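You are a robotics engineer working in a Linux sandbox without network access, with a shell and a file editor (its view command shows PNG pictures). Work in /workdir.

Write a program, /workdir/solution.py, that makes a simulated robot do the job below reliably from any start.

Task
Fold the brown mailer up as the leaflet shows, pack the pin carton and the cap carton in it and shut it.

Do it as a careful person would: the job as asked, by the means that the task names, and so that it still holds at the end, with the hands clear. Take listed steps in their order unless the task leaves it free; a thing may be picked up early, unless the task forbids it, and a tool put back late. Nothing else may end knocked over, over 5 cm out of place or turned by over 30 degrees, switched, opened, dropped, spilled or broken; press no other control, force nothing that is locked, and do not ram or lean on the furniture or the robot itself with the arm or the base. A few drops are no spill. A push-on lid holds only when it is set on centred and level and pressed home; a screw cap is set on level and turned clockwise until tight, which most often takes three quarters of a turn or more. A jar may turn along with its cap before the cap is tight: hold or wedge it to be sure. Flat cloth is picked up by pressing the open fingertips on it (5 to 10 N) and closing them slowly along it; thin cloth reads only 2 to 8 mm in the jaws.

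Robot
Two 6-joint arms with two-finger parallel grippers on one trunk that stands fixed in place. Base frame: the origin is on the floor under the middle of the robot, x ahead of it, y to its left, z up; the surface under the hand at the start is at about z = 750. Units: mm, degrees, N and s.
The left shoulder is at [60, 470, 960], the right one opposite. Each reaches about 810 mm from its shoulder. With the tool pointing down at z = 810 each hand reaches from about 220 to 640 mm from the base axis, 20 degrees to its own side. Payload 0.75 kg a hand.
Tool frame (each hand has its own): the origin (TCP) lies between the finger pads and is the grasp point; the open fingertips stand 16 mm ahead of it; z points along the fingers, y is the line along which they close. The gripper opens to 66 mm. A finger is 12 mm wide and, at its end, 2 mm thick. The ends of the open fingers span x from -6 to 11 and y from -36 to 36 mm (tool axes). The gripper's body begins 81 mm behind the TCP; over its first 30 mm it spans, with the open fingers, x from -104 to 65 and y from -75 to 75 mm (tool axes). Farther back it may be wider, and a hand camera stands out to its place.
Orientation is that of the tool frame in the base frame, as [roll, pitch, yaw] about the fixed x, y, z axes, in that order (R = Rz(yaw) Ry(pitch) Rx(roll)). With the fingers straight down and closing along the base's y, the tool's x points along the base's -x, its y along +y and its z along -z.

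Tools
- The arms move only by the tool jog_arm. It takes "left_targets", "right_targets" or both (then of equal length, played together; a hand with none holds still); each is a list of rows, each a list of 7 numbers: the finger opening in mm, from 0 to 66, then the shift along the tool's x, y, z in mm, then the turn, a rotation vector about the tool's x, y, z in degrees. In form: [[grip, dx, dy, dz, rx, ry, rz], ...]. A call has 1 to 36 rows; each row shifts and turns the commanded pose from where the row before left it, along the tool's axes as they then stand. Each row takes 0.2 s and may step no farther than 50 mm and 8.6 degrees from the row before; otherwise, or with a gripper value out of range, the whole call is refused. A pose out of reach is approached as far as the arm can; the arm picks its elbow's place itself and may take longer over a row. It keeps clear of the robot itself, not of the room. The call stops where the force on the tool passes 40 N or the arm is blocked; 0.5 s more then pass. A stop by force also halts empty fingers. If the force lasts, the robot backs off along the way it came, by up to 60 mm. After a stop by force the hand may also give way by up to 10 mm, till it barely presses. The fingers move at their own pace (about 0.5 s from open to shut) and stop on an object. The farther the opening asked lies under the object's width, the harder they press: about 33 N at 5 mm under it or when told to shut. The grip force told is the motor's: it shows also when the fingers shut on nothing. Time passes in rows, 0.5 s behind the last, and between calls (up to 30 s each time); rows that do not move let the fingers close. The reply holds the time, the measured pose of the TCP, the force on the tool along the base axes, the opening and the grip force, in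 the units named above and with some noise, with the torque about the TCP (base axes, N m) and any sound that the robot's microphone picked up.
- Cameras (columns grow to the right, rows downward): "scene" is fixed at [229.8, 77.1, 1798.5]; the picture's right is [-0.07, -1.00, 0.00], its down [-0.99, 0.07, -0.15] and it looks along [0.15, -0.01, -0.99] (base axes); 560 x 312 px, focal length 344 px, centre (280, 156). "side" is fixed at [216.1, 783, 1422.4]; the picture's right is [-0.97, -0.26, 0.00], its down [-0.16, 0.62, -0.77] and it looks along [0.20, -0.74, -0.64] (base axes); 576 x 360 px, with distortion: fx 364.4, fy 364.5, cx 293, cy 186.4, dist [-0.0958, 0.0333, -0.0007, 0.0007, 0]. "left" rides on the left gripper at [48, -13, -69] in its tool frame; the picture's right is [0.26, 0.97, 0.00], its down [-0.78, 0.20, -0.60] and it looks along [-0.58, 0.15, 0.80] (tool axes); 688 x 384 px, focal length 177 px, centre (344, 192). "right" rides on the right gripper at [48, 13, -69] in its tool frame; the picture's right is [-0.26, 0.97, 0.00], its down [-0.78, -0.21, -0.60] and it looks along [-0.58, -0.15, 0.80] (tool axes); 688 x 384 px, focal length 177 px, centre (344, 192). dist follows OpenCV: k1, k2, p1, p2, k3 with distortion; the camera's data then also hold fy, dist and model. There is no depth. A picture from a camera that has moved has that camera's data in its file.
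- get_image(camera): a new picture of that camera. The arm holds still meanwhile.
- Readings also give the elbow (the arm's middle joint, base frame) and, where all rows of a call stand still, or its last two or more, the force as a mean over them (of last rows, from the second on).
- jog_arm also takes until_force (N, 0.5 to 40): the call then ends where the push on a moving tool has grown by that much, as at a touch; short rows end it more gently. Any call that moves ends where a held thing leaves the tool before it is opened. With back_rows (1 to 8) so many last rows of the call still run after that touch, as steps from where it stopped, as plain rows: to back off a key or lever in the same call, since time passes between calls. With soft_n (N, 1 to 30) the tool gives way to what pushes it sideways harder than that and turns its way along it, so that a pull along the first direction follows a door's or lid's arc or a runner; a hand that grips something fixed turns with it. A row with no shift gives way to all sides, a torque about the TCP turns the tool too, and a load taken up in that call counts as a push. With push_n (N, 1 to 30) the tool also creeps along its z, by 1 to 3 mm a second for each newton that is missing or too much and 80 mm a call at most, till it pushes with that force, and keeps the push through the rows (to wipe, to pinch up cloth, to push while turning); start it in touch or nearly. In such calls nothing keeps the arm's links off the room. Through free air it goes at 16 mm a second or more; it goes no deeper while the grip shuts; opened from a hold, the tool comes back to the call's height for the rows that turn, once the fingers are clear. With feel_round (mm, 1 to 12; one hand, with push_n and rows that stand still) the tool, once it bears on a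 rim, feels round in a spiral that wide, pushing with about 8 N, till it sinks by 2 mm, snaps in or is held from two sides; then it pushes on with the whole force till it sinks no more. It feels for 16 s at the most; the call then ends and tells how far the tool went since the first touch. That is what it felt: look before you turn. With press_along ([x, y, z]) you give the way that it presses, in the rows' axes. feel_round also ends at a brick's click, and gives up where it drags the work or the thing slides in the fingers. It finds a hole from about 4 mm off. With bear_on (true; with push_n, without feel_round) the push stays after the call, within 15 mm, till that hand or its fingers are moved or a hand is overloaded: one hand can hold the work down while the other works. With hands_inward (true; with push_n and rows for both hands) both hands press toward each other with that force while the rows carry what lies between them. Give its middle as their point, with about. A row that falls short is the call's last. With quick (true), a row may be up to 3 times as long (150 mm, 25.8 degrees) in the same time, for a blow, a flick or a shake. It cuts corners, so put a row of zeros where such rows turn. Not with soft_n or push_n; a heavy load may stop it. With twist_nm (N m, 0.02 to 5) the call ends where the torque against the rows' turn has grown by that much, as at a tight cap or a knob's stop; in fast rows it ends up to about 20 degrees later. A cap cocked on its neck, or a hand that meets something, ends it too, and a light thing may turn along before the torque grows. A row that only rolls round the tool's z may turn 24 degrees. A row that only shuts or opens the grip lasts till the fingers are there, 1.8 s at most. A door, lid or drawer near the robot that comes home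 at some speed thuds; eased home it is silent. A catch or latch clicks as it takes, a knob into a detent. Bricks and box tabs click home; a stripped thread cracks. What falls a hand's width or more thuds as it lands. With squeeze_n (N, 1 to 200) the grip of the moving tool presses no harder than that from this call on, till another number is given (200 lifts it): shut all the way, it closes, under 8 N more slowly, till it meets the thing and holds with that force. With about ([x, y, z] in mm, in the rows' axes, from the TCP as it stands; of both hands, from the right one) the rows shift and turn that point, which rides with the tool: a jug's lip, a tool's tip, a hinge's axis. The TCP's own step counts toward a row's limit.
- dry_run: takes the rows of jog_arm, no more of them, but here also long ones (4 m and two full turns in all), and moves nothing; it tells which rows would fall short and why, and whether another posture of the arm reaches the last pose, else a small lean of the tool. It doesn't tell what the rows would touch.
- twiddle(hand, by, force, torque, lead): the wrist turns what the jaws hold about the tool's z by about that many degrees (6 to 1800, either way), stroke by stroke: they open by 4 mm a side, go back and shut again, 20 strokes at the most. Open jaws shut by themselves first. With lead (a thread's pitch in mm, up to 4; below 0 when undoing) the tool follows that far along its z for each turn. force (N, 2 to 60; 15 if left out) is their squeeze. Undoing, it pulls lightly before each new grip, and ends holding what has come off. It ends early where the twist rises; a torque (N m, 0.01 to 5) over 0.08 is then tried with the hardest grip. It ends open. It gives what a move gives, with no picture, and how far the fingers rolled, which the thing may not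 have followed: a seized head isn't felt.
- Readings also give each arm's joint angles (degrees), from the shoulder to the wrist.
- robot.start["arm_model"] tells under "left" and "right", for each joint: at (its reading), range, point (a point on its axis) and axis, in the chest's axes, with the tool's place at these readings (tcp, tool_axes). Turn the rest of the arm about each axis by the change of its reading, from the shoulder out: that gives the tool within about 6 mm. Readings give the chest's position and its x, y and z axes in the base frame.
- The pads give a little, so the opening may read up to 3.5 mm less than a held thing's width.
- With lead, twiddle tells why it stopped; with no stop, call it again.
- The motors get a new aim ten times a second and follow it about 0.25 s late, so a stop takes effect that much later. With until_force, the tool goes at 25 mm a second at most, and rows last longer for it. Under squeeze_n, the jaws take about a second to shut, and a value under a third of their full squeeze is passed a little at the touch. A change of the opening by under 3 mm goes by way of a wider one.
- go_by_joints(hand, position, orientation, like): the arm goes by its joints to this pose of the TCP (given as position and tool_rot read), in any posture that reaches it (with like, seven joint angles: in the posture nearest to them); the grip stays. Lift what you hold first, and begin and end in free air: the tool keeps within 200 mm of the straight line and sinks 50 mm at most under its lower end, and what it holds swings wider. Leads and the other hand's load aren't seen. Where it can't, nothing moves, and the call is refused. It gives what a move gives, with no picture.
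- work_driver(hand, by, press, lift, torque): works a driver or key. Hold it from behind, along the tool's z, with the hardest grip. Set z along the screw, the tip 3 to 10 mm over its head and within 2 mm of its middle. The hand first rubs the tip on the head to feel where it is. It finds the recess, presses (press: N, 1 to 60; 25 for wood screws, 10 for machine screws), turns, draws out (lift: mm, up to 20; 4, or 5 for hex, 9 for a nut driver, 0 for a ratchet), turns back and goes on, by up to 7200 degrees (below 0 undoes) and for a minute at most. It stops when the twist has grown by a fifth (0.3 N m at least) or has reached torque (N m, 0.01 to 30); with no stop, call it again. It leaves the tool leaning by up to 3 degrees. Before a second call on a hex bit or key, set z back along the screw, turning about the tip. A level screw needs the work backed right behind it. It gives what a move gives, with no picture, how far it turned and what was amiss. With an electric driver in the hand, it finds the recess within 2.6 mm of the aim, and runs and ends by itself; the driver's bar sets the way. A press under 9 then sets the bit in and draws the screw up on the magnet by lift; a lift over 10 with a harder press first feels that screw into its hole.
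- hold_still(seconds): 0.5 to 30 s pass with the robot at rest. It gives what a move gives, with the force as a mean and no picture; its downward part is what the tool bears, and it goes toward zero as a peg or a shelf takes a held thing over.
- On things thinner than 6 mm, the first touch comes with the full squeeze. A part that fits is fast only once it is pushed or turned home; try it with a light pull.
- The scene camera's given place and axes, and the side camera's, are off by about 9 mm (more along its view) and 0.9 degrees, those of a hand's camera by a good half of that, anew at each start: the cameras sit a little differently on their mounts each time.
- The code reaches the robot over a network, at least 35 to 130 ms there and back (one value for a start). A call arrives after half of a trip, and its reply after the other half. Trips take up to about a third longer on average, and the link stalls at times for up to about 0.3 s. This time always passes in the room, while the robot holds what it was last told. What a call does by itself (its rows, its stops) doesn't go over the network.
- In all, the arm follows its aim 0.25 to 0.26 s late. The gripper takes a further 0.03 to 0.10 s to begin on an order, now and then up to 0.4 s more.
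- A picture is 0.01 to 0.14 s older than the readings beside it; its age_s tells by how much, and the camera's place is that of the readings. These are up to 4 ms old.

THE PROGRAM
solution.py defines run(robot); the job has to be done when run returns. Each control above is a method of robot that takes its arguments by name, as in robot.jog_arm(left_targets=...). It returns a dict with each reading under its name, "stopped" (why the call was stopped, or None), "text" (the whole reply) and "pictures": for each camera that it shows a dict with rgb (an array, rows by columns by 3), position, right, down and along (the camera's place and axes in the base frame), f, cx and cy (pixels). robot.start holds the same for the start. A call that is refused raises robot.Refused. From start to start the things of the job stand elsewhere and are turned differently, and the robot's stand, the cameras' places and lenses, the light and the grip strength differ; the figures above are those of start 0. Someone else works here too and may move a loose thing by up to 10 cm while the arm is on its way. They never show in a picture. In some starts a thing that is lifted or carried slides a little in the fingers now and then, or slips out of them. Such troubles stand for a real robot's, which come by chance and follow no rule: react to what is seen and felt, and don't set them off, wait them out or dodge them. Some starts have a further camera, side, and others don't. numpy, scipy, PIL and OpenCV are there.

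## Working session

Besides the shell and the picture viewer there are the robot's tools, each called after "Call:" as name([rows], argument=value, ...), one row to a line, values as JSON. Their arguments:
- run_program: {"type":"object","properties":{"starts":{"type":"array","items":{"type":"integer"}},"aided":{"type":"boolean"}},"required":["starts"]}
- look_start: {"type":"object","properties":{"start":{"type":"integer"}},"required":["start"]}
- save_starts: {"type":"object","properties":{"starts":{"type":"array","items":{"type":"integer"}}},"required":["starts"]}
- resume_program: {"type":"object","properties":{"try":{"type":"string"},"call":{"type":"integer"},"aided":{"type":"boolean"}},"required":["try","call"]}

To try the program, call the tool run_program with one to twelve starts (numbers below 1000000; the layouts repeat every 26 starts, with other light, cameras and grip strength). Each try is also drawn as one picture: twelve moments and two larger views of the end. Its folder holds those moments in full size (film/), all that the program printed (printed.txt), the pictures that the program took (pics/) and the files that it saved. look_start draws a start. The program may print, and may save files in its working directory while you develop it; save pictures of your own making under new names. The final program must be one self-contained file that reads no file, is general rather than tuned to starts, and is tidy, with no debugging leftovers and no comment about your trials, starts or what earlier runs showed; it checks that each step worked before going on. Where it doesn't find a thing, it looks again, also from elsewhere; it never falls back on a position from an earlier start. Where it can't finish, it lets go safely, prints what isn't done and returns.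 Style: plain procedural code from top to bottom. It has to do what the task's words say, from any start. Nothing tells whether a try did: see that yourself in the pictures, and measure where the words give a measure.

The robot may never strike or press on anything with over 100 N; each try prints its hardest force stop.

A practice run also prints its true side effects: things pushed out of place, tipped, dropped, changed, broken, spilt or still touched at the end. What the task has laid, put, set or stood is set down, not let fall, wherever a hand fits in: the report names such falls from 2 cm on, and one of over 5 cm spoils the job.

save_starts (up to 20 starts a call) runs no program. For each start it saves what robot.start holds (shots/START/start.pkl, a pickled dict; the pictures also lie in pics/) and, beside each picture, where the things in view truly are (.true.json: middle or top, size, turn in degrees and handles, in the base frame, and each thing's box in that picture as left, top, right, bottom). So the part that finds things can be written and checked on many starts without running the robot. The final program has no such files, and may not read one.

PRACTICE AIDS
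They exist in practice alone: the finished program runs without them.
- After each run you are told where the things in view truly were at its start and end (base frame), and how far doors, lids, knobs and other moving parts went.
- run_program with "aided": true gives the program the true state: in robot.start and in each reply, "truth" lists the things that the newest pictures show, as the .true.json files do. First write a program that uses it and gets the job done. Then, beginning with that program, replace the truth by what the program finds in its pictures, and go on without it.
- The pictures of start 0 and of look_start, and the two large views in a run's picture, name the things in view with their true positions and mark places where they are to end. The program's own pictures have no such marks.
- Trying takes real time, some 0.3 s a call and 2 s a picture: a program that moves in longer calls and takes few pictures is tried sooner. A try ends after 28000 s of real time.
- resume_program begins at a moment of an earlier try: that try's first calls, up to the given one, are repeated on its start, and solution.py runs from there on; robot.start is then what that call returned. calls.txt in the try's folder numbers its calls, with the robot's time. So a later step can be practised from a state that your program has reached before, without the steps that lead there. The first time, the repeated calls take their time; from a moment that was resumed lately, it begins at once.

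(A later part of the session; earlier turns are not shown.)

```bash
cd /workdir; wc -l src/*.py; cat src/a_core.py
```

```text
  311 src/a_core.py
  358 src/b_see.py
  393 src/c_fold.py
  195 src/d_pack.py
  153 src/e_shut.py
   67 src/f_main.py
   90 src/z_dev.py
 1567 total
import re

import numpy as np
import cv2
from scipy.ndimage import map_coordinates
from scipy.optimize import least_squares
from scipy.spatial.transform import Rotation

# ---------------------------------------------------------------- the arms

TABLE = 750.0
UPPER_ARM, FOREARM, HAND = 305.9, 300.0, 199.8
SIDE = {'left': 1, 'right': -1}
OTHER = {'left': 'right', 'right': 'left'}
GIVE = np.array([1.2, 0.22, 0.23, 4.0, 1.2, 4.0])           # degrees a joint yields per N m
GRIPPER = np.array([(x, side * y, z) for x, y, z in ((-25, 60, -50), (28, 60, -50), (-20, 76, -72), (22, 76, -72), (65, 22, -72),
                                                     (-110, 22, -93)) for side in (1, -1)], float)
UP = np.array([0.0, 0.0, 1.0])
STATE = {}


class Trouble(Exception):
    """A step did not work."""


def turn(vector):
    return Rotation.from_rotvec(np.array(vector, float), degrees=True).as_matrix()


def turn_of(matrix):
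    return Rotation.from_matrix(matrix).as_rotvec(degrees=True)


def heading(degrees):
    return np.array([np.cos(np.radians(degrees)), np.sin(np.radians(degrees)), 0.0])


def shoulder(hand):
    return np.array([60.0, 470.0 * SIDE[hand], 960.0])


def forward(hand, q):
    """TCP pose at the joint angles q, with a point on each joint's axis and the axis itself."""
    waist = turn([0, 0, q[0]])
    elbow = shoulder(hand) + UPPER_ARM * (waist @ turn([0, q[1] + 11.31 - 90, 0]))[:, 0]
    fore = waist @ turn([0, q[1] + q[2] - 90, 0])
    wrist = elbow + FOREARM * fore[:, 0]
    rolled = fore @ turn([q[3], 0, 0])
    end = rolled @ turn([0, q[4], 0]) @ turn([q[5], 0, 0])
    points = np.array([shoulder(hand), shoulder(hand), elbow, wrist, wrist, wrist])
    axes = np.array([UP, waist[:, 1], waist[:, 1], fore[:, 0], rolled[:, 1], end[:, 0]])
    return wrist + HAND * end[:, 0], np.stack([-end[:, 2], end[:, 1], end[:, 0]], 1), points, axes


def inverse(hand, position, rotation):
    """Joint angles for a TCP pose, elbow up and wrist bent down."""
    wrist = position - HAND * rotation[:, 2] - shoulder(hand)
    reach = min(np.linalg.norm(wrist), UPPER_ARM + FOREARM - 0.01)
    rise = np.degrees(np.arctan2(wrist[2], np.hypot(wrist[0], wrist[1])))
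    upper = rise + np.degrees(np.arccos((UPPER_ARM ** 2 + reach ** 2 - FOREARM ** 2) / (2 * UPPER_ARM * reach)))
    lower = rise - np.degrees(np.arccos((FOREARM ** 2 + reach ** 2 - UPPER_ARM ** 2) / (2 * FOREARM * reach)))
    waist = np.degrees(np.arctan2(wrist[1], wrist[0]))
    m = (turn([0, 0, waist]) @ turn([0, -lower, 0])).T @ np.stack([rotation[:, 2], rotation[:, 1], -rotation[:, 0]], 1)
    bends = np.degrees([np.arctan2(m[1, 0], -m[2, 0]), np.arccos(np.clip(m[0, 0], -1, 1)), np.arctan2(m[0, 1], m[0, 2])])
    return np.array([waist, 90 - 11.31 - upper, upper + 11.31 - lower, *bends])


def slack(hand, q):
    """How far each joint sags from its aim under the arm's weight, and how far it trails when moving, in degrees."""
    position, _, points, axes = forward(hand, q)
    elbow, wrist = points[2], points[3]
    weights = [(7.8, (points[0] + elbow) / 2), (7.4, (elbow + wrist) / 2), (7.8, (wrist + position) / 2 - 15 * axes[5])]
    at_shoulder, at_elbow = (sum(weight * np.cross(UP, centre - points[joint]) @ axes[joint] / 1000
                                 for weight, centre in weights[joint - 1:]) for joint in (1, 2))
    return (np.array([0, 0.171 * at_shoulder, 0.15 * at_elbow, 0, 0.05, 0]),
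            np.array([0.25, 0.1 * at_shoulder, 0.15 * at_elbow, 0.12, 0.12, 0.3]))


def comfortable(q):
    return q[1] < 68 and 22 < q[2] < 172 and abs(q[3]) < 168 and 10 < q[4] < 120 and abs(q[5]) < 168


def within_reach(hand, point, rotation):
    """Whether a fingertip pose of the base frame is easy on the joints and keeps the gripper clear of the robot's own stand."""
    q = inverse(hand, point - rotation @ fingertip(0, 0), rotation)
    position, axes = forward(hand, q - STATE[hand]['offsets'])[:2]
    corners = position + GRIPPER @ axes.T
    return (comfortable(q) and q[2] > 36 and 17 < q[4] < 112 and abs(q[5]) < 155
            and np.linalg.norm(np.maximum(corners[:, ::2] - (180, 865), 0), axis=1).min() > 25)


def read_pose(hand):
    reply = STATE['reply']
    return np.array(reply[hand + '_position']), Rotation.from_euler('xyz', reply[hand + '_tool_rot'], degrees=True).as_matrix()


def true_joints(hand):
    return inverse(hand, *read_pose(hand)) + STATE[hand]['offsets']


def to_base(point, box=None):
    x, y, yaw = STATE['box'] if box is None else box
    return np.array([x, y, TABLE]) + turn([0, 0, yaw]) @ np.array(point, float)


def to_box(point):
    x, y, yaw = STATE['box']
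    return turn([0, 0, -yaw]) @ (np.array(point, float) - [x, y, TABLE])


def box_axes():
    return turn([0, 0, STATE['box'][2]])


def tilted(towards, lean, camera=180):
    """Tool orientation in the mailer's axes: camera towards one heading, then the body leaning towards another."""
    x = heading(camera)
    return turn(lean * heading(towards + 90)) @ np.stack([x, np.cross(x, UP), -UP], 1)


def own(hand, towards, lean, camera):
    """A tool orientation given for the left hand, mirrored for the right one."""
    return tilted(SIDE[hand] * towards, lean, SIDE[hand] * camera)


def fingertip(finger, grip):
    """The end of one finger (finger is +1 or -1 along the tool's y), or the point between both (0), in tool axes."""
    return np.array([3.0, finger * (grip / 2 + 1), 16.0])


def where(hand, finger=0):
    """Where a fingertip is now, in the mailer's frame."""
    position, rotation = forward(hand, true_joints(hand))[:2]
    return to_box(position + rotation @ fingertip(finger, STATE['reply'][hand + '_grip_width']))


def opening(hand):
    return STATE['reply'][hand + '_grip_width']


def send(control, **arguments):
    try:
        reply = STATE['reply'] = getattr(STATE['robot'], control)(**arguments)
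    except STATE['robot'].Refused as refusal:
        raise Trouble('%s was refused: %s' % (control, refusal))
    if 'heard: click' in reply['text']:
        STATE['locked'].add(STATE['locking'])
    return reply


def require(condition, complaint):
    if not condition:
        raise Trouble(complaint)


def aim_again(hand, aim):
    """Set a hand's commanded pose outright; after a stop the robot has put it wherever the hand was."""
    q = inverse(hand, *aim)
    flip = -SIDE[hand]
    return not send('go_by_joints', hand=hand, position=aim[0].tolist(),
                    orientation=Rotation.from_matrix(aim[1]).as_euler('xyz', degrees=True).tolist(),
                    like=[float(v) for v in (flip * q[0], q[1], 0, q[2], flip * q[3], q[4], flip * q[5])])['stopped']


def take_aim():
    """Make sure of both hands' commanded poses, from which all rows count."""
    for hand in SIDE:
        require(any(aim_again(hand, STATE[hand]['aim']) for _ in range(3)), 'the %s arm is blocked' % hand)


def note_stop():
    """After a stop the robot aims at where its hands are."""
    for hand in SIDE:
        STATE[hand].update(aim=read_pose(hand), goal=forward(hand, true_joints(hand))[:2], push=np.zeros(3))


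def play(paths):
    """Send one arm, or both together, through lists of (joint angles, finger opening)."""
    rows = {hand: [] for hand in paths}
    aims = [{hand: STATE[hand]['aim'] for hand in SIDE}]
    for stations in zip(*paths.values()):
        steps = {}
        for hand, (q, grip) in zip(paths, stations):
            position, rotation = forward(hand, q)[:2]
            steps[hand] = (grip, position - aims[-1][hand][0], turn_of(aims[-1][hand][1].T @ rotation))
        parts = 1 + int(max(max(np.linalg.norm(shift) / 48, np.linalg.norm(twist) / 8.4) for _, shift, twist in steps.values()))
        for _ in range(parts):
            aims.append(dict(aims[-1]))
            for hand, (grip, shift, twist) in steps.items():
                position, rotation = aims[-1][hand]
                rows[hand].append([float(v) for v in (grip, *(rotation.T @ shift / parts), *(twist / parts))])
                aims[-1][hand] = (position + shift / parts, rotation @ turn(twist / parts))
    done = 0
    try:
        while done < len(aims) - 1:
            reply = send('jog_arm', **{hand + '_targets': rows[hand][done:done + 36] for hand in paths})
            if 'left the tool' in (reply['stopped'] or ''):
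                require(not any(STATE[hand]['holds'] == 'carton' for hand in paths), 'a carton slipped out of the fingers')
                done += int(re.search(r'row (\d+)', reply['stopped']).group(1))
                tell('lost', list(paths)[0])
                require(any(all(aim_again(hand, aims[done][hand]) for hand in SIDE) for _ in range(5)), 'the arms did not go on')
            else:
                require(not reply['stopped'], reply['stopped'])
                require('out of reach' not in reply['text'], 'a pose was out of reach')
                done += 36
    except Trouble:
        note_stop()
        raise
    for hand in paths:
        STATE[hand]['aim'] = aims[-1][hand]


def jump(hand, point, rotation, finger=0, grip=None):
    """Go by the joints, through free air, to put a fingertip at a point of the mailer's frame."""
    arm = STATE[hand]
    grip = arm['grip'] if grip is None else grip
    rotation = box_axes() @ rotation
    position = to_base(point) - rotation @ fingertip(finger, grip)
    q = inverse(hand, position, rotation)
    DEVHOOK(hand, q, None)
    require(comfortable(q), 'the %s hand cannot reach there' % hand)
    first, last = inverse(hand, *arm['aim']), q - arm['offsets'] - slack(hand, q)[0]
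    count = int(max(np.linalg.norm(position - arm['goal'][0]) / 40, np.linalg.norm(last - first) / 7.5)) + 2
    arm.update(goal=(position, rotation), grip=grip, push=np.zeros(3))
    play({hand: [(each, grip) for each in np.linspace(first, last, count + 1)[1:]]})


def way(point=None, rotation=None, grip=None, push=None):
    """A waypoint in the mailer's frame; what is left out stays as it was. push is the force to exert there."""
    return point, rotation, grip, push


def plan(hand, ways, finger=0, pace=20.0):
    """The path that leads a fingertip through the waypoints, pace mm a row, making up for the joints' sag, friction and give."""
    arm = STATE[hand]
    position, rotation = arm['goal']
    grip, push = arm['grip'], arm['push']
    stations = []
    for point, new_rotation, new_grip, new_push in ways:
        start = position + rotation @ fingertip(finger, grip)
        shift = np.zeros(3) if point is None else to_base(point) - start
        twist = np.zeros(3) if new_rotation is None else turn_of(box_axes() @ new_rotation @ rotation.T)
        widen = 0 if new_grip is None else new_grip - grip
        more = np.zeros(3) if new_push is None else box_axes() @ np.array(new_push, float) - push
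        count = int(np.ceil(max(np.linalg.norm(shift) / pace, np.linalg.norm(twist) / min(6, pace / 1.5),
                                np.linalg.norm(more) / 4, abs(widen) / (pace if finger else 30), 0.1)))
        for share in np.arange(1, count + 1) / count:
            turned = turn(share * twist) @ rotation
            tip = start + share * shift
            width = float(np.clip(grip + share * widen, 0, 66))
            stations.append((tip - turned @ fingertip(finger, width), turned, width, push + share * more, tip))
        position, rotation, grip, push = stations[-1][:4]
    DEVHOOK(hand, stations, finger)
    before = inverse(hand, *arm['goal']) if arm['push'].any() else true_joints(hand)
    drive = np.zeros(6)
    path = []
    for position, rotation, grip, push, tip in stations:
        q = inverse(hand, position, rotation)
        require(comfortable(q), 'the %s hand cannot reach there' % hand)
        points, axes = forward(hand, q)[2:]
        drive = np.clip(drive + (q - before) / 0.12, -1, 1)
        sag, trail = slack(hand, q)
        settled = q - arm['offsets'] - sag + GIVE * (np.cross(tip - points, push) * axes).sum(1) / 1000
        path.append((settled + drive * trail, grip))
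        before = q
    arm.update(goal=(position, rotation), grip=grip, push=push)
    return path + [path[-1], (settled, grip)]


def move(hand, ways, finger=0, pace=20.0):
    play({hand: plan(hand, ways, finger, pace)})


def lag(hand):
    """How far the fingertips are from where they were sent, in the mailer's axes."""
    position, rotation = STATE[hand]['goal']
    return where(hand) - to_box(position + rotation @ fingertip(0, 0))


def backwards(hand):
    return -box_axes().T @ STATE[hand]['goal'][1][:, 2]


def pause(seconds):
    send('hold_still', seconds=seconds)


def rest(hand):
    """Take a hand up and out to its own side, where it hides nothing."""
    point = np.array([300.0, 520 * SIDE[hand], TABLE + 230])
    if np.linalg.norm(to_base(where(hand)) - point) > 50:
        jump(hand, to_box(point), box_axes().T @ tilted(0, 0))


def release(hand):
    """Open the fingers a little and draw them back along their own line."""
    STATE[hand]['holds'] = None
    move(hand, [way(push=np.zeros(3)), way(grip=min(66, opening(hand) + 26)), way(), way(where(hand) + 75 * backwards(hand)),
                way(where(hand) + 130 * backwards(hand))])


def wake(robot):
    STATE.clear()
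    STATE.update(robot=robot, reply=robot.start, box=np.zeros(3), angles={}, locking=None, locked=set())
    for hand in SIDE:
        picture = robot.start['pictures'][hand]
        position, rotation = read_pose(hand)
        axes = np.stack([picture['right'], picture['down'], picture['along']], 1)
        STATE[hand] = dict(offsets=np.zeros(6), mount=np.zeros(6), aim=(position, rotation), goal=(position, rotation), grip=66.0,
                           push=np.zeros(3), holds=None,
                           camera=(rotation.T @ (np.array(picture['position']) - position), rotation.T @ axes))
```

```bash
cd /workdir; cat src/c_fold.py
```

```text
# ---------------------------------------------------------------- handling the card

HOME = np.array([378.0, 0.0, 0.0])                          # where both arms reach all of the box


def on_flap(crease, outwards, radius, degrees, behind=0.0):
    """A point of a flap that is hinged on the table at crease and lay towards outwards; behind is off its outer face."""
    return np.array([*crease, CARD / 2]) + swing(outwards, degrees, radius, -behind)


def swing(outwards, degrees, along=0.0, across=0.0):
    """A vector given along a rising flap, from its crease outwards, and across it, the way it folds."""
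    out, cos, sin = heading(outwards), np.cos(np.radians(degrees)), np.sin(np.radians(degrees))
    return along * (cos * out + sin * UP) + across * (cos * UP - sin * out)


def on_panel(panel, point, angles, behind=0.0):
    """Where a point of the flat blank is at these fold angles; behind is off the panel's outer face."""
    rotation, origin = panel_poses(angles)[panel]
    return rotation @ [*point, -behind] + origin


def handle(panel, point, inwards, angles, flip=1):
    """The pose of a hand that pinches a panel at a point of the flat blank, fingers pointing towards inwards."""
    rotation, origin = panel_poses(angles)[panel]
    along = heading(inwards)
    return rotation @ [*point, CARD / 2] + origin, rotation @ np.stack([np.cross(flip * UP, along), flip * UP, along], 1)


def hold(hand, spot, rotation, force, grip=0):
    """Press the fingertips on the card, so that it stays put while the other hand folds."""
    spot = np.array([*spot, CARD])
    move(hand, [way(spot + 10 * UP - 25 * rotation[:, 2], rotation, grip)], pace=35)
    move(hand, [way(spot + 8 * UP)], pace=12)
    move(hand, [way(spot, push=-force * UP)], pace=3); tell('hold', hand)


def let_go(hand, rise=70):
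    move(hand, [way(push=np.zeros(3)), way(where(hand) + 10 * UP), way(where(hand) + 10 * UP + rise * backwards(hand))], pace=15)


def pin_floor(hand):
    rotation = own(hand, 92, 46, 180)
    jump(hand, (15, 170 * SIDE[hand], 95), rotation, grip=0)
    check_place()
    move(hand, [way((20, 120 * SIDE[hand], 45), rotation)], pace=30)
    hold(hand, (21, 67 * SIDE[hand]), rotation, 15)


def pin_side(hand):
    rotation = own(hand, 90, 40, 90)
    jump(hand, (0, 200 * SIDE[hand], 90), rotation, grip=66)
    hold(hand, (0, 144 * SIDE[hand]), rotation, 15, 66)


def drag(goal, tolerance):
    """Press both hands on the flat blank, either side of its middle, and slide it over the table to goal = (x, y, yaw)."""
    spots = {hand: np.array([80, 105 * side, CARD]) for hand, side in SIDE.items()}
    postures = [(65, 18, 180), (85, 33, 180), (115, 28, 180), (100, 40, 180)]
    for _ in range(3):
        if np.abs((STATE['box'] - goal) / tolerance).max() < 1:
            return
        leans = {}
        for hand in SIDE:
            easy = [each for each in (own(hand, *posture) for posture in postures)
                    if all(within_reach(hand, to_base(spots[hand] + rise * UP, box), each)
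                           for box in np.linspace(STATE['box'], goal, 5) for rise in (0, 40))]
            require(easy, 'the mailer lies out of reach')
            leans[hand] = easy[0]
            jump(hand, spots[hand] + (0, 50 * SIDE[hand], 110), box_axes().T @ leans[hand], grip=0)
        check_place()
        for hand in SIDE:
            hold(hand, spots[hand][:2], box_axes().T @ leans[hand], 10)
        touched = {hand: where(hand) for hand in SIDE}
        boxes = np.linspace(STATE['box'], goal, 3 + int(np.linalg.norm((STATE['box'] - goal) * (1, 1, 2.4)) / 7))
        paths, pulls = {}, {}
        for hand in SIDE:
            points = np.array([to_box(to_base(spots[hand], box)) for box in boxes])
            pulls[hand] = [4.2 * step / np.linalg.norm(step) - 10 * UP for step in np.diff(points, axis=0)]
            paths[hand] = plan(hand, [way(push=pulls[hand][0])] + [way(point, push=pull) for point, pull in zip(points[1:], pulls[hand])])
        play(paths)
        STATE['box'] = np.array(goal, float); tell('dragged', 'left'); tell('', 'right')
        short = {hand: np.clip(touched[hand] - where(hand), -15, 15) * (1, 1, 0) for hand in SIDE}
        play({hand: plan(hand, [way(spots[hand] + share * short[hand]) for share in (0.4, 0.8, 1.2)] + [way(), way()]
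                         + [way(spots[hand], push=-10 * UP)], pace=30) for hand in SIDE}); tell('dragged', 'left'); tell('', 'right')
        for hand in SIDE:
            let_go(hand, 90)
            jump(hand, (0, 280 * SIDE[hand], 170), own(hand, 90, 30, 180))
        locate()
    require(np.abs((STATE['box'] - goal) / tolerance).max() < 1.6, 'the mailer did not slide into place')


def slide_by_lid(goal, tolerance):
    """Pinch the upright lid from the side and slide the mailer by it to goal = (x, y, yaw)."""
    for _ in range(3):
        if np.abs((STATE['box'] - goal) / tolerance).max() < 1:
            return
        hand = 'left' if STATE['box'][1] > -40 else 'right'
        point, rotation = handle('lid', (160, 58 * SIDE[hand]), -108 * SIDE[hand], STATE['angles'], SIDE[hand])
        jump(hand, point - 170 * rotation[:, 2], rotation, grip=50)
        check_place()
        move(hand, [way(point, rotation)], pace=20)
        move(hand, [way(grip=12), way(grip=0), way(), way()], pace=10); tell('lid pinch', hand)
        STATE['box'] = np.array(goal, float)
        move(hand, [way(point + UP, rotation)], pace=9); tell('slid', hand)
        move(hand, [way(grip=40), way(), way(point - 170 * rotation[:, 2])], pace=20)
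        locate()
    require(np.abs((STATE['box'] - goal) / tolerance).max() < 1.6, 'the mailer did not slide into place')


def peel(hand, crease, outwards, length, rotation, force):
    """Bend a flat flap up a little: the lower fingertip slides along the table, leans on its edge and lifts it by friction."""
    out = heading(outwards)
    finger = -1 if rotation[2, 1] > 0 else 1
    edge = on_flap(crease, outwards, length + 1, 0)
    move(hand, [way(edge + 10 * out + 30 * UP, rotation, 66)], finger, pace=35)
    move(hand, [way(edge + 10 * out + 6 * UP)], finger, pace=12)
    move(hand, [way(edge + 9 * out - UP, push=-3 * UP)], finger, pace=3); tell('down', hand, finger)
    bias = (where(hand, finger) - edge)[2] * UP
    move(hand, [way(edge + bias, push=-3 * UP - 2.5 * out), way(push=-2.5 * UP - (force + 1.5) * out)], finger, pace=3); tell('edge', hand, finger)
    gap = (where(hand, finger) - edge) @ out
    bias += np.clip(gap, -4, 4) * out
    move(hand, [way(edge + bias), way(edge + bias + 4 * UP, push=-force * out)], finger, pace=1); tell('lift', hand, finger)
    move(hand, [way(on_flap(crease, outwards, length + 1, each) + bias, push=swing(outwards, each, -force, 1))
                for each in range(8, 49, 4)], finger, pace=2.5)
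    sunk = (on_flap(crease, outwards, length + 1, 48) + bias - where(hand, finger)) @ swing(outwards, 48, 1); tell('peel %.1f' % sunk, hand, finger)
    pause(2)
    move(hand, [way(push=np.zeros(3)), way(on_flap(crease, outwards, length + 18, 36))], finger, pace=10); tell('set', hand, finger)
    return sunk < 13 or gap < -16


# ---------------------------------------------------------------- the back and front walls

def swing_back_wall():
    """The right hand takes the lid by its wing and swings lid and back wall far over; card keeps only part of a fold."""
    def grasp(degrees, inwards):
        angles = {'back wall': degrees, 'lid': np.interp(degrees, [50, 130], [0, -8]), 'right wing': np.interp(degrees, [0, 70], [45, 0])}
        return handle('right wing', (170, -87), inwards, angles, -1)

    jump('left', (150, 60, 110), tilted(90, 40))
    jump('right', (173, -150, 110), tilted(-90, 35), -1)
    check_place()
    hold('left', (168, 20), tilted(90, 40), 18)
    require(any(peel('right', (175, -76.9), -90, 49.5, tilted(-90, 35), 7) for _ in range(3)), 'the wing did not come up')
    move('right', [way((160, -170, 90), grip=44)], -1)
    point, rotation = grasp(0, 80)
    jump('right', (160, -170, 90), rotation, 1)
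    move('right', [way((168, -143, 8))], 1, pace=15)
    move('right', [way((168, -140, 0), push=-2 * UP), way((170, -105, 0)), way((170, -95, 4), push=np.zeros(3)), way((170, -86, 7)),
                   way(grip=10)], 1, pace=5)
    move('right', [way(point, rotation, 0)], pace=5); tell('clamp', 'right')
    let_go('left')
    move('left', [way((0, 142, 60), own('left', 90, 40, 90), 66)], pace=30)
    hold('left', (0, 142), own('left', 90, 40, 90), 15, 66)
    move('right', [way(*grasp(each, 80)) for each in range(5, 26, 5)]
         + [way(grip=10), way(), way(), way(*grasp(30, 110)), way(grip=0), way(), way()]
         + [way(*grasp(each, 110), push=swing(0, each, 0, each / 70)) for each in range(35, 136, 5)], pace=11); tell('140', 'right')
    pause(6)
    move('right', [way(*grasp(each, 110), push=np.zeros(3)) for each in range(130, 76, -5)] + [way(grip=40), way((60, -190, 160))], pace=15); tell('back', 'right')
    STATE['angles'].update({'back wall': 72, 'right wing': 12})


def press_back_wall():
    """Press the back wall over from behind, farther than the lid can lever it."""
    def at(degrees, b=66, behind=4, rise=0, force=0):
        towards, lean = (np.interp(degrees, [80, 105, 140], values) for values in ([60, 48, 40], [57, 48, 30]))
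        return way(on_panel('back wall', (103, -b), {'back wall': degrees}, behind) + rise * UP, own('right', towards, lean, 180), 0,
                   swing(0, degrees, 0, force))

    start = min(angle('back wall'), 80)
    jump('right', (20, -240, 130), own('right', 70, 50, 180), grip=0)
    move('right', [at(start, 190, 22, 30), at(start, 120, 20), at(start, 66, 14)], pace=25); tell('behind', 'right')
    move('right', [at(each, force=each / 100) for each in np.linspace(start, 139, 11)], pace=6); tell('140', 'right')
    move('right', [way(where('right') + swing(0, 140, 0, 10), push=swing(0, 158, 0, 12))], pace=3); tell('147', 'right')
    pause(10)
    move('right', [at(each) for each in range(140, 85, -6)] + [at(84, 66, 12), at(84, 130, 18), at(84, 200, 20, 50)], pace=15); tell('back', 'right')
    STATE['angles'].update({'back wall': 86, 'left back ear': -10, 'right back ear': -10})


def raise_back_wall():
    stands = [one_of('back wall', 0, 20, 40, 55, 70, 80, 88)]
    locate(None, stands)
    if angle('back wall') < 30:
        STATE['angles'] = {}
        drag((max(326, STATE['first x'] - 50), 0, 0), (10, 14, 4))
        swing_back_wall()
    else:
        pin_side('left')
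    locate('right', stands)
    require(angle('back wall') > 30, 'the back wall did not come up')
    press_back_wall()
    locate('right', stands)
    require(angle('back wall') > 78, 'the back wall springs back too far')
    let_go('left')


def swing_front_wall(stands):
    crease = (-51.5, 24)

    def at(degrees, force):
        lean, grip = (np.interp(degrees, [5, 40, 70, 115], values) for values in ([18, 30, 38, 50], [66, 66, 55, 26]))
        return way(on_flap(crease, 180, 47, degrees), tilted(180, lean, -90), grip, swing(180, degrees, 0, force))

    steepest = [each for each in (26, 20, 14) if within_reach('right', to_base((-92, 24, 12)), box_axes() @ tilted(180, each, -90))]
    rotation = tilted(180, max(steepest + [6]), -90); tell('lean %s' % steepest)
    jump('right', (-110, -150, 130), rotation, 1, 66)
    move('right', [way((-112, 24, 85))], 1, pace=40)
    if angle('front wall') < 10:
        move('left', [way(push=(-2, 0, -23))])
        for _ in range(3):
            raised = peel('right', crease, 180, 58.9, rotation, 5)
            locate(None, stands)
            if raised:
                break
        move('left', [way(push=-17 * UP)])
    move('right', [way((-124, 24, 45)), way((-122, 24, 20), tilted(180, 14, -90)), way((-120, 24, 4))], 1, pace=10)
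    move('right', [way((-117, 24, 0.5), push=-2 * UP), way((-104, 24, 0.5), tilted(180, 18, -90))], 1, pace=3); tell('low', 'right', 1)
    move('right', [at(each, each / 70) for each in range(4, 45, 5)], 1, pace=5); tell('44', 'right', 1)
    move('right', [at(each, each / 70) for each in range(50, 141, 5)] + [at(143, 6)], 1, pace=7); tell('140', 'right', 1)
    pause(9)
    move('right', [at(140, 0), way(on_flap(crease, 180, 52, 115, 2), grip=50), way(on_flap(crease, 180, 60, 80, 6), grip=66),
                   way((-90, 10, 110)), way((-80, -150, 140))], 1, pace=12); tell('front', 'right', 1)


def raise_front_wall():
    stands = [one_of('front wall', 0, 25, 45, 60, 75, 87)]
    locate(None, stands)
    slide_by_lid((max(405, STATE['first x'] + 40), 0, 0), (12, 18, 5))
    pin_floor('left')
    locate('right', stands)
    swing_front_wall(stands)
    locate('right', stands)
    require(angle('front wall') > 78, 'the front wall does not stand')
    STATE['angles'].update({'left front ear': -12, 'right front ear': -12})
    let_go('left', 130)
    rest('left')


# ---------------------------------------------------------------- the ears and the side walls

def press_down(hand, force):
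    """With a wall in the fingers: slide the box home if it has strayed, and press it on the table."""
    if np.abs((STATE['box'] - HOME) / (12, 12, 3.5)).max() > 1:
        position, rotation = STATE[hand]['goal']
        point, rotation = to_box(position + rotation @ fingertip(0, 0)), box_axes().T @ rotation
        STATE['box'] = HOME
        move(hand, [way(point, rotation)], pace=7)
    move(hand, [way(push=-force * UP)]); tell('press', hand)


def front_wall_grasp(hand, degrees):
    point, rotation = handle('front wall', (-88, 34 * SIDE[hand]), -32 * SIDE[hand], {'front wall': degrees}, SIDE[hand])
    return point + 16 * rotation[:, 2], rotation


def clamp_front_wall(hand, degrees):
    """Pinch the front wall from above and press it down, which holds the box and leaves its inside free."""
    if STATE[hand]['holds'] != 'front wall':
        free_hand(OTHER[hand])
        locate()
        point, rotation = front_wall_grasp(hand, 86)
        jump(hand, point - 146 * rotation[:, 2] - (10, 0, 0), rotation, grip=50)
        check_place()
        move(hand, [way(point - 86 * rotation[:, 2] - (6, 0, 0), rotation)], pace=30)
        move(hand, [way(point)], pace=15)
        move(hand, [way(grip=12), way(grip=0), way(), way()], pace=10); tell('clamp', hand)
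        STATE[hand]['holds'] = 'front wall'
        press_down(hand, 19)
    move(hand, [way(*front_wall_grasp(hand, degrees))], pace=2)
    STATE['angles']['front wall'] = degrees


def free_hand(hand):
    if STATE[hand]['holds']:
        release(hand)
    rest(hand)


def fold_ear(hand, end):
    panel, side = hand + ' %s ear' % end, SIDE[hand]

    def at(degrees, behind=4, shift=(0, 0, 0)):
        radius = np.interp(degrees, [30, 80, 110, 145], [31, 26, 30, 38])
        spot = (51.5 + np.interp(degrees, [-10, 60, 150], [10, 19, 13]) if end == 'back' else -65, side * (84.8 + radius))
        towards = np.interp(degrees, [0, 60], [78, 106])
        rotation = own(hand, towards, 54, towards - 3) if end == 'back' else own(hand, np.interp(degrees, [0, 60], [98, 90]), 47, 195)
        return way(on_panel(panel, spot, {**STATE['angles'], panel: degrees}, behind) + np.array(shift) * [1, side, 1], rotation, 0)

    jump(hand, *at(-20, 30, (0, 120, 90))[:2], grip=0)
    move(hand, [at(-20, 30, (0, 80, 45)), at(-20, 30, (0, 40, 8)), at(-20, 30, (0, 9, 0))], pace=30)
    for first in range(-18, 120, 56):
        move(hand, [at(each) for each in range(first, first + 57, 8)], pace=7); tell('%d' % (first + 56), hand)
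        require(np.linalg.norm(lag(hand)) < 17, 'the %s jams' % panel)
    STATE['angles'][panel] = 85
    pause(7)
    move(hand, [at(125, 6), at(105, 7), at(85, 8), at(76, 12, (0, 12, 2)), at(76, 12, (0, 80, 55)), at(76, 12, (0, 120, 100))], pace=12); tell(panel, hand)


def fold_ears(hand):
    ears = [one_of(hand + ' %s ear' % end, 85, 10, -10) for end in ('back', 'front')]
    clamp_front_wall(OTHER[hand], 86)
    locate(hand, ears)
    if angle('back wall') < 81:
        prop_back_wall(hand)
    for end in ('back', 'front'):
        if angle(hand + ' %s ear' % end) < 50:
            fold_ear(hand, end)
    locate(hand, ears)
    require(all(angle(hand + ' %s ear' % end) > 50 for end in ('back', 'front')), 'an ear still stands out')


def prop_back_wall(hand):
    """Push the lid's wing forwards until the back wall stands upright."""
    def at(degrees, b=100):
        return way(on_panel('lid', (172, SIDE[hand] * b), {'back wall': degrees}, 5), own(hand, 72, 62, 180), 0)

    start = min(62, angle('back wall') - 14)
    jump(hand, *at(start, 210)[:2], grip=0)
    move(hand, [at(start)], pace=25)
    move(hand, [at(80), at(95)], pace=7); tell('prop', hand)
    move(hand, [at(80)], pace=2)
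    move(hand, [at(72), at(72, 210)], pace=25); tell('nudged', hand)
    STATE['angles']['back wall'] = 87


def side_wall(hand, outer, top, inner):
    return {hand + ' outer wall': outer, hand + ' wall top': top, hand + ' inner wall': inner}


def side_wall_way(hand, outer, top, inner, reach, lean, tilt, grip):
    """The waypoint at which the outer finger bears on the inner wall; once the wall is up, the fingers straddle it."""
    point = on_panel(hand + ' inner wall', (tilt / 4, (154 + reach) * SIDE[hand]), side_wall(hand, outer, top, inner), 1)
    if outer == 90:
        grip = min(55, (90 - SIDE[hand] * point[1]) / np.cos(np.radians(lean)) - 2)
    return way(point, turn([0, -tilt, 0]) @ own(hand, 90, lean, 180), grip)


def lift_side_wall(hand):
    """Get the fingertips under the side flap and push it up and over the ears."""
    side = SIDE[hand]
    jump(hand, (-22, 260 * side, 110), own(hand, 90, 33, 180), grip=66)
    for tries in range(3):
        if peel(hand, (-26, 152 * side), 90 * side, 58, own(hand, 90, 30, 180), 5) and tries:
            break
    move(hand, [way((-10, 230 * side, 40), own(hand, 90, 44, 180), 0), way((-10, 224 * side, 5))], -side, pace=15)
    move(hand, [way((-8, 220 * side, 1)), way((0, 201 * side, 1.2))], -side, pace=4); tell('low', hand, -side)
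    move(hand, [side_wall_way(hand, *each) for each in (
        (0, 0, 9, 46, 46, 0, 0), (6, 4, 30, 44, 46, 0, 0), (25, 9, 38, 42, 46, 0, 0), (50, 12, 50, 40, 48, 0, 0),
        (64, 12, 62, 38, 48, 0, 55), (72, 12, 78, 36, 48, 0, 50), (90, 12, 82, 35, 35, 6, 0))], -side, pace=7); tell('over', hand, -side)
    choose([take('scene'), take(hand)], [side_wall(hand, 90, 50, 30), side_wall(hand, 0, 0, 0)])
    require(angle(hand + ' outer wall') > 0, 'the side flap did not come up')


def lock_side_wall(hand):
    """Comb the inner wall down, pinch both and rock the hand: outwards lifts the tab over the floor, inwards presses it into its slot."""
    side = SIDE[hand]

    def at(lean, width, grip=0, height=24):
        return way((11, side * (89.5 - width / 2), height), turn([-side * lean, 0, 0]) @ turn([0, -36, 0]) @ tilted(0, 0), grip)

    STATE['locking'] = hand
    for each in ((90, 12, 104, 35, 27, 14, 0), (90, 12, 125, 37, 20, 22, 0), (90, 30, 125, 37, 11, 31, 0)):
        move(hand, [side_wall_way(hand, *each)], -side, pace=5); tell('comb', hand, -side)
    move(hand, [at(6, 28, 28, 26), at(0, 24, 24)], pace=5)
    move(hand, [way(grip=0), way(), way(), way()], pace=30); tell('pinch', hand)
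    for out, back in ((5, -7), (10, -10), (12, -12)):
        move(hand, [at(out, 13)], pace=3); tell('out', hand)
        if opening(hand) < 14:
            move(hand, [at(0, 10), at(back, 10)], pace=3); tell('in', hand)
        if hand in STATE['locked']:
            break
    move(hand, [at(0, 10), at(0, 10, 30), at(5, 10, 30, 55), at(18, 6, 30, 78), way((-15, side * 150, 130))], pace=15); tell('locked', hand)


def roll_side_wall(hand):
    stands = [[side_wall(hand, *each) for each in ((88, 82, 98), (80, 45, 100), (55, 35, 40), (25, 10, 15), (0, 0, 0))]]
    clamp_front_wall(OTHER[hand], 91)
    locate(hand, stands)
    if angle(hand + ' outer wall') < 70:
        STATE['locked'].discard(hand)
        if angle('back wall') < 85:
            prop_back_wall(hand)
        lift_side_wall(hand)
    elif hand not in STATE['locked']:
        point, rotation, grip, _ = side_wall_way(hand, 90, 12, 104, 35, 27, 14, 0)
        jump(hand, (-25, 130 * SIDE[hand], 130), rotation, -SIDE[hand], grip)
        move(hand, [way(point + 30 * UP)], -SIDE[hand])
    if hand not in STATE['locked']:
        lock_side_wall(hand)
        locate(hand, stands)
    require(hand in STATE['locked'] and angle(hand + ' outer wall') > 70, 'its tab did not click home')
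    STATE['angles'].update(side_wall(hand, 90, 82, 98))
```

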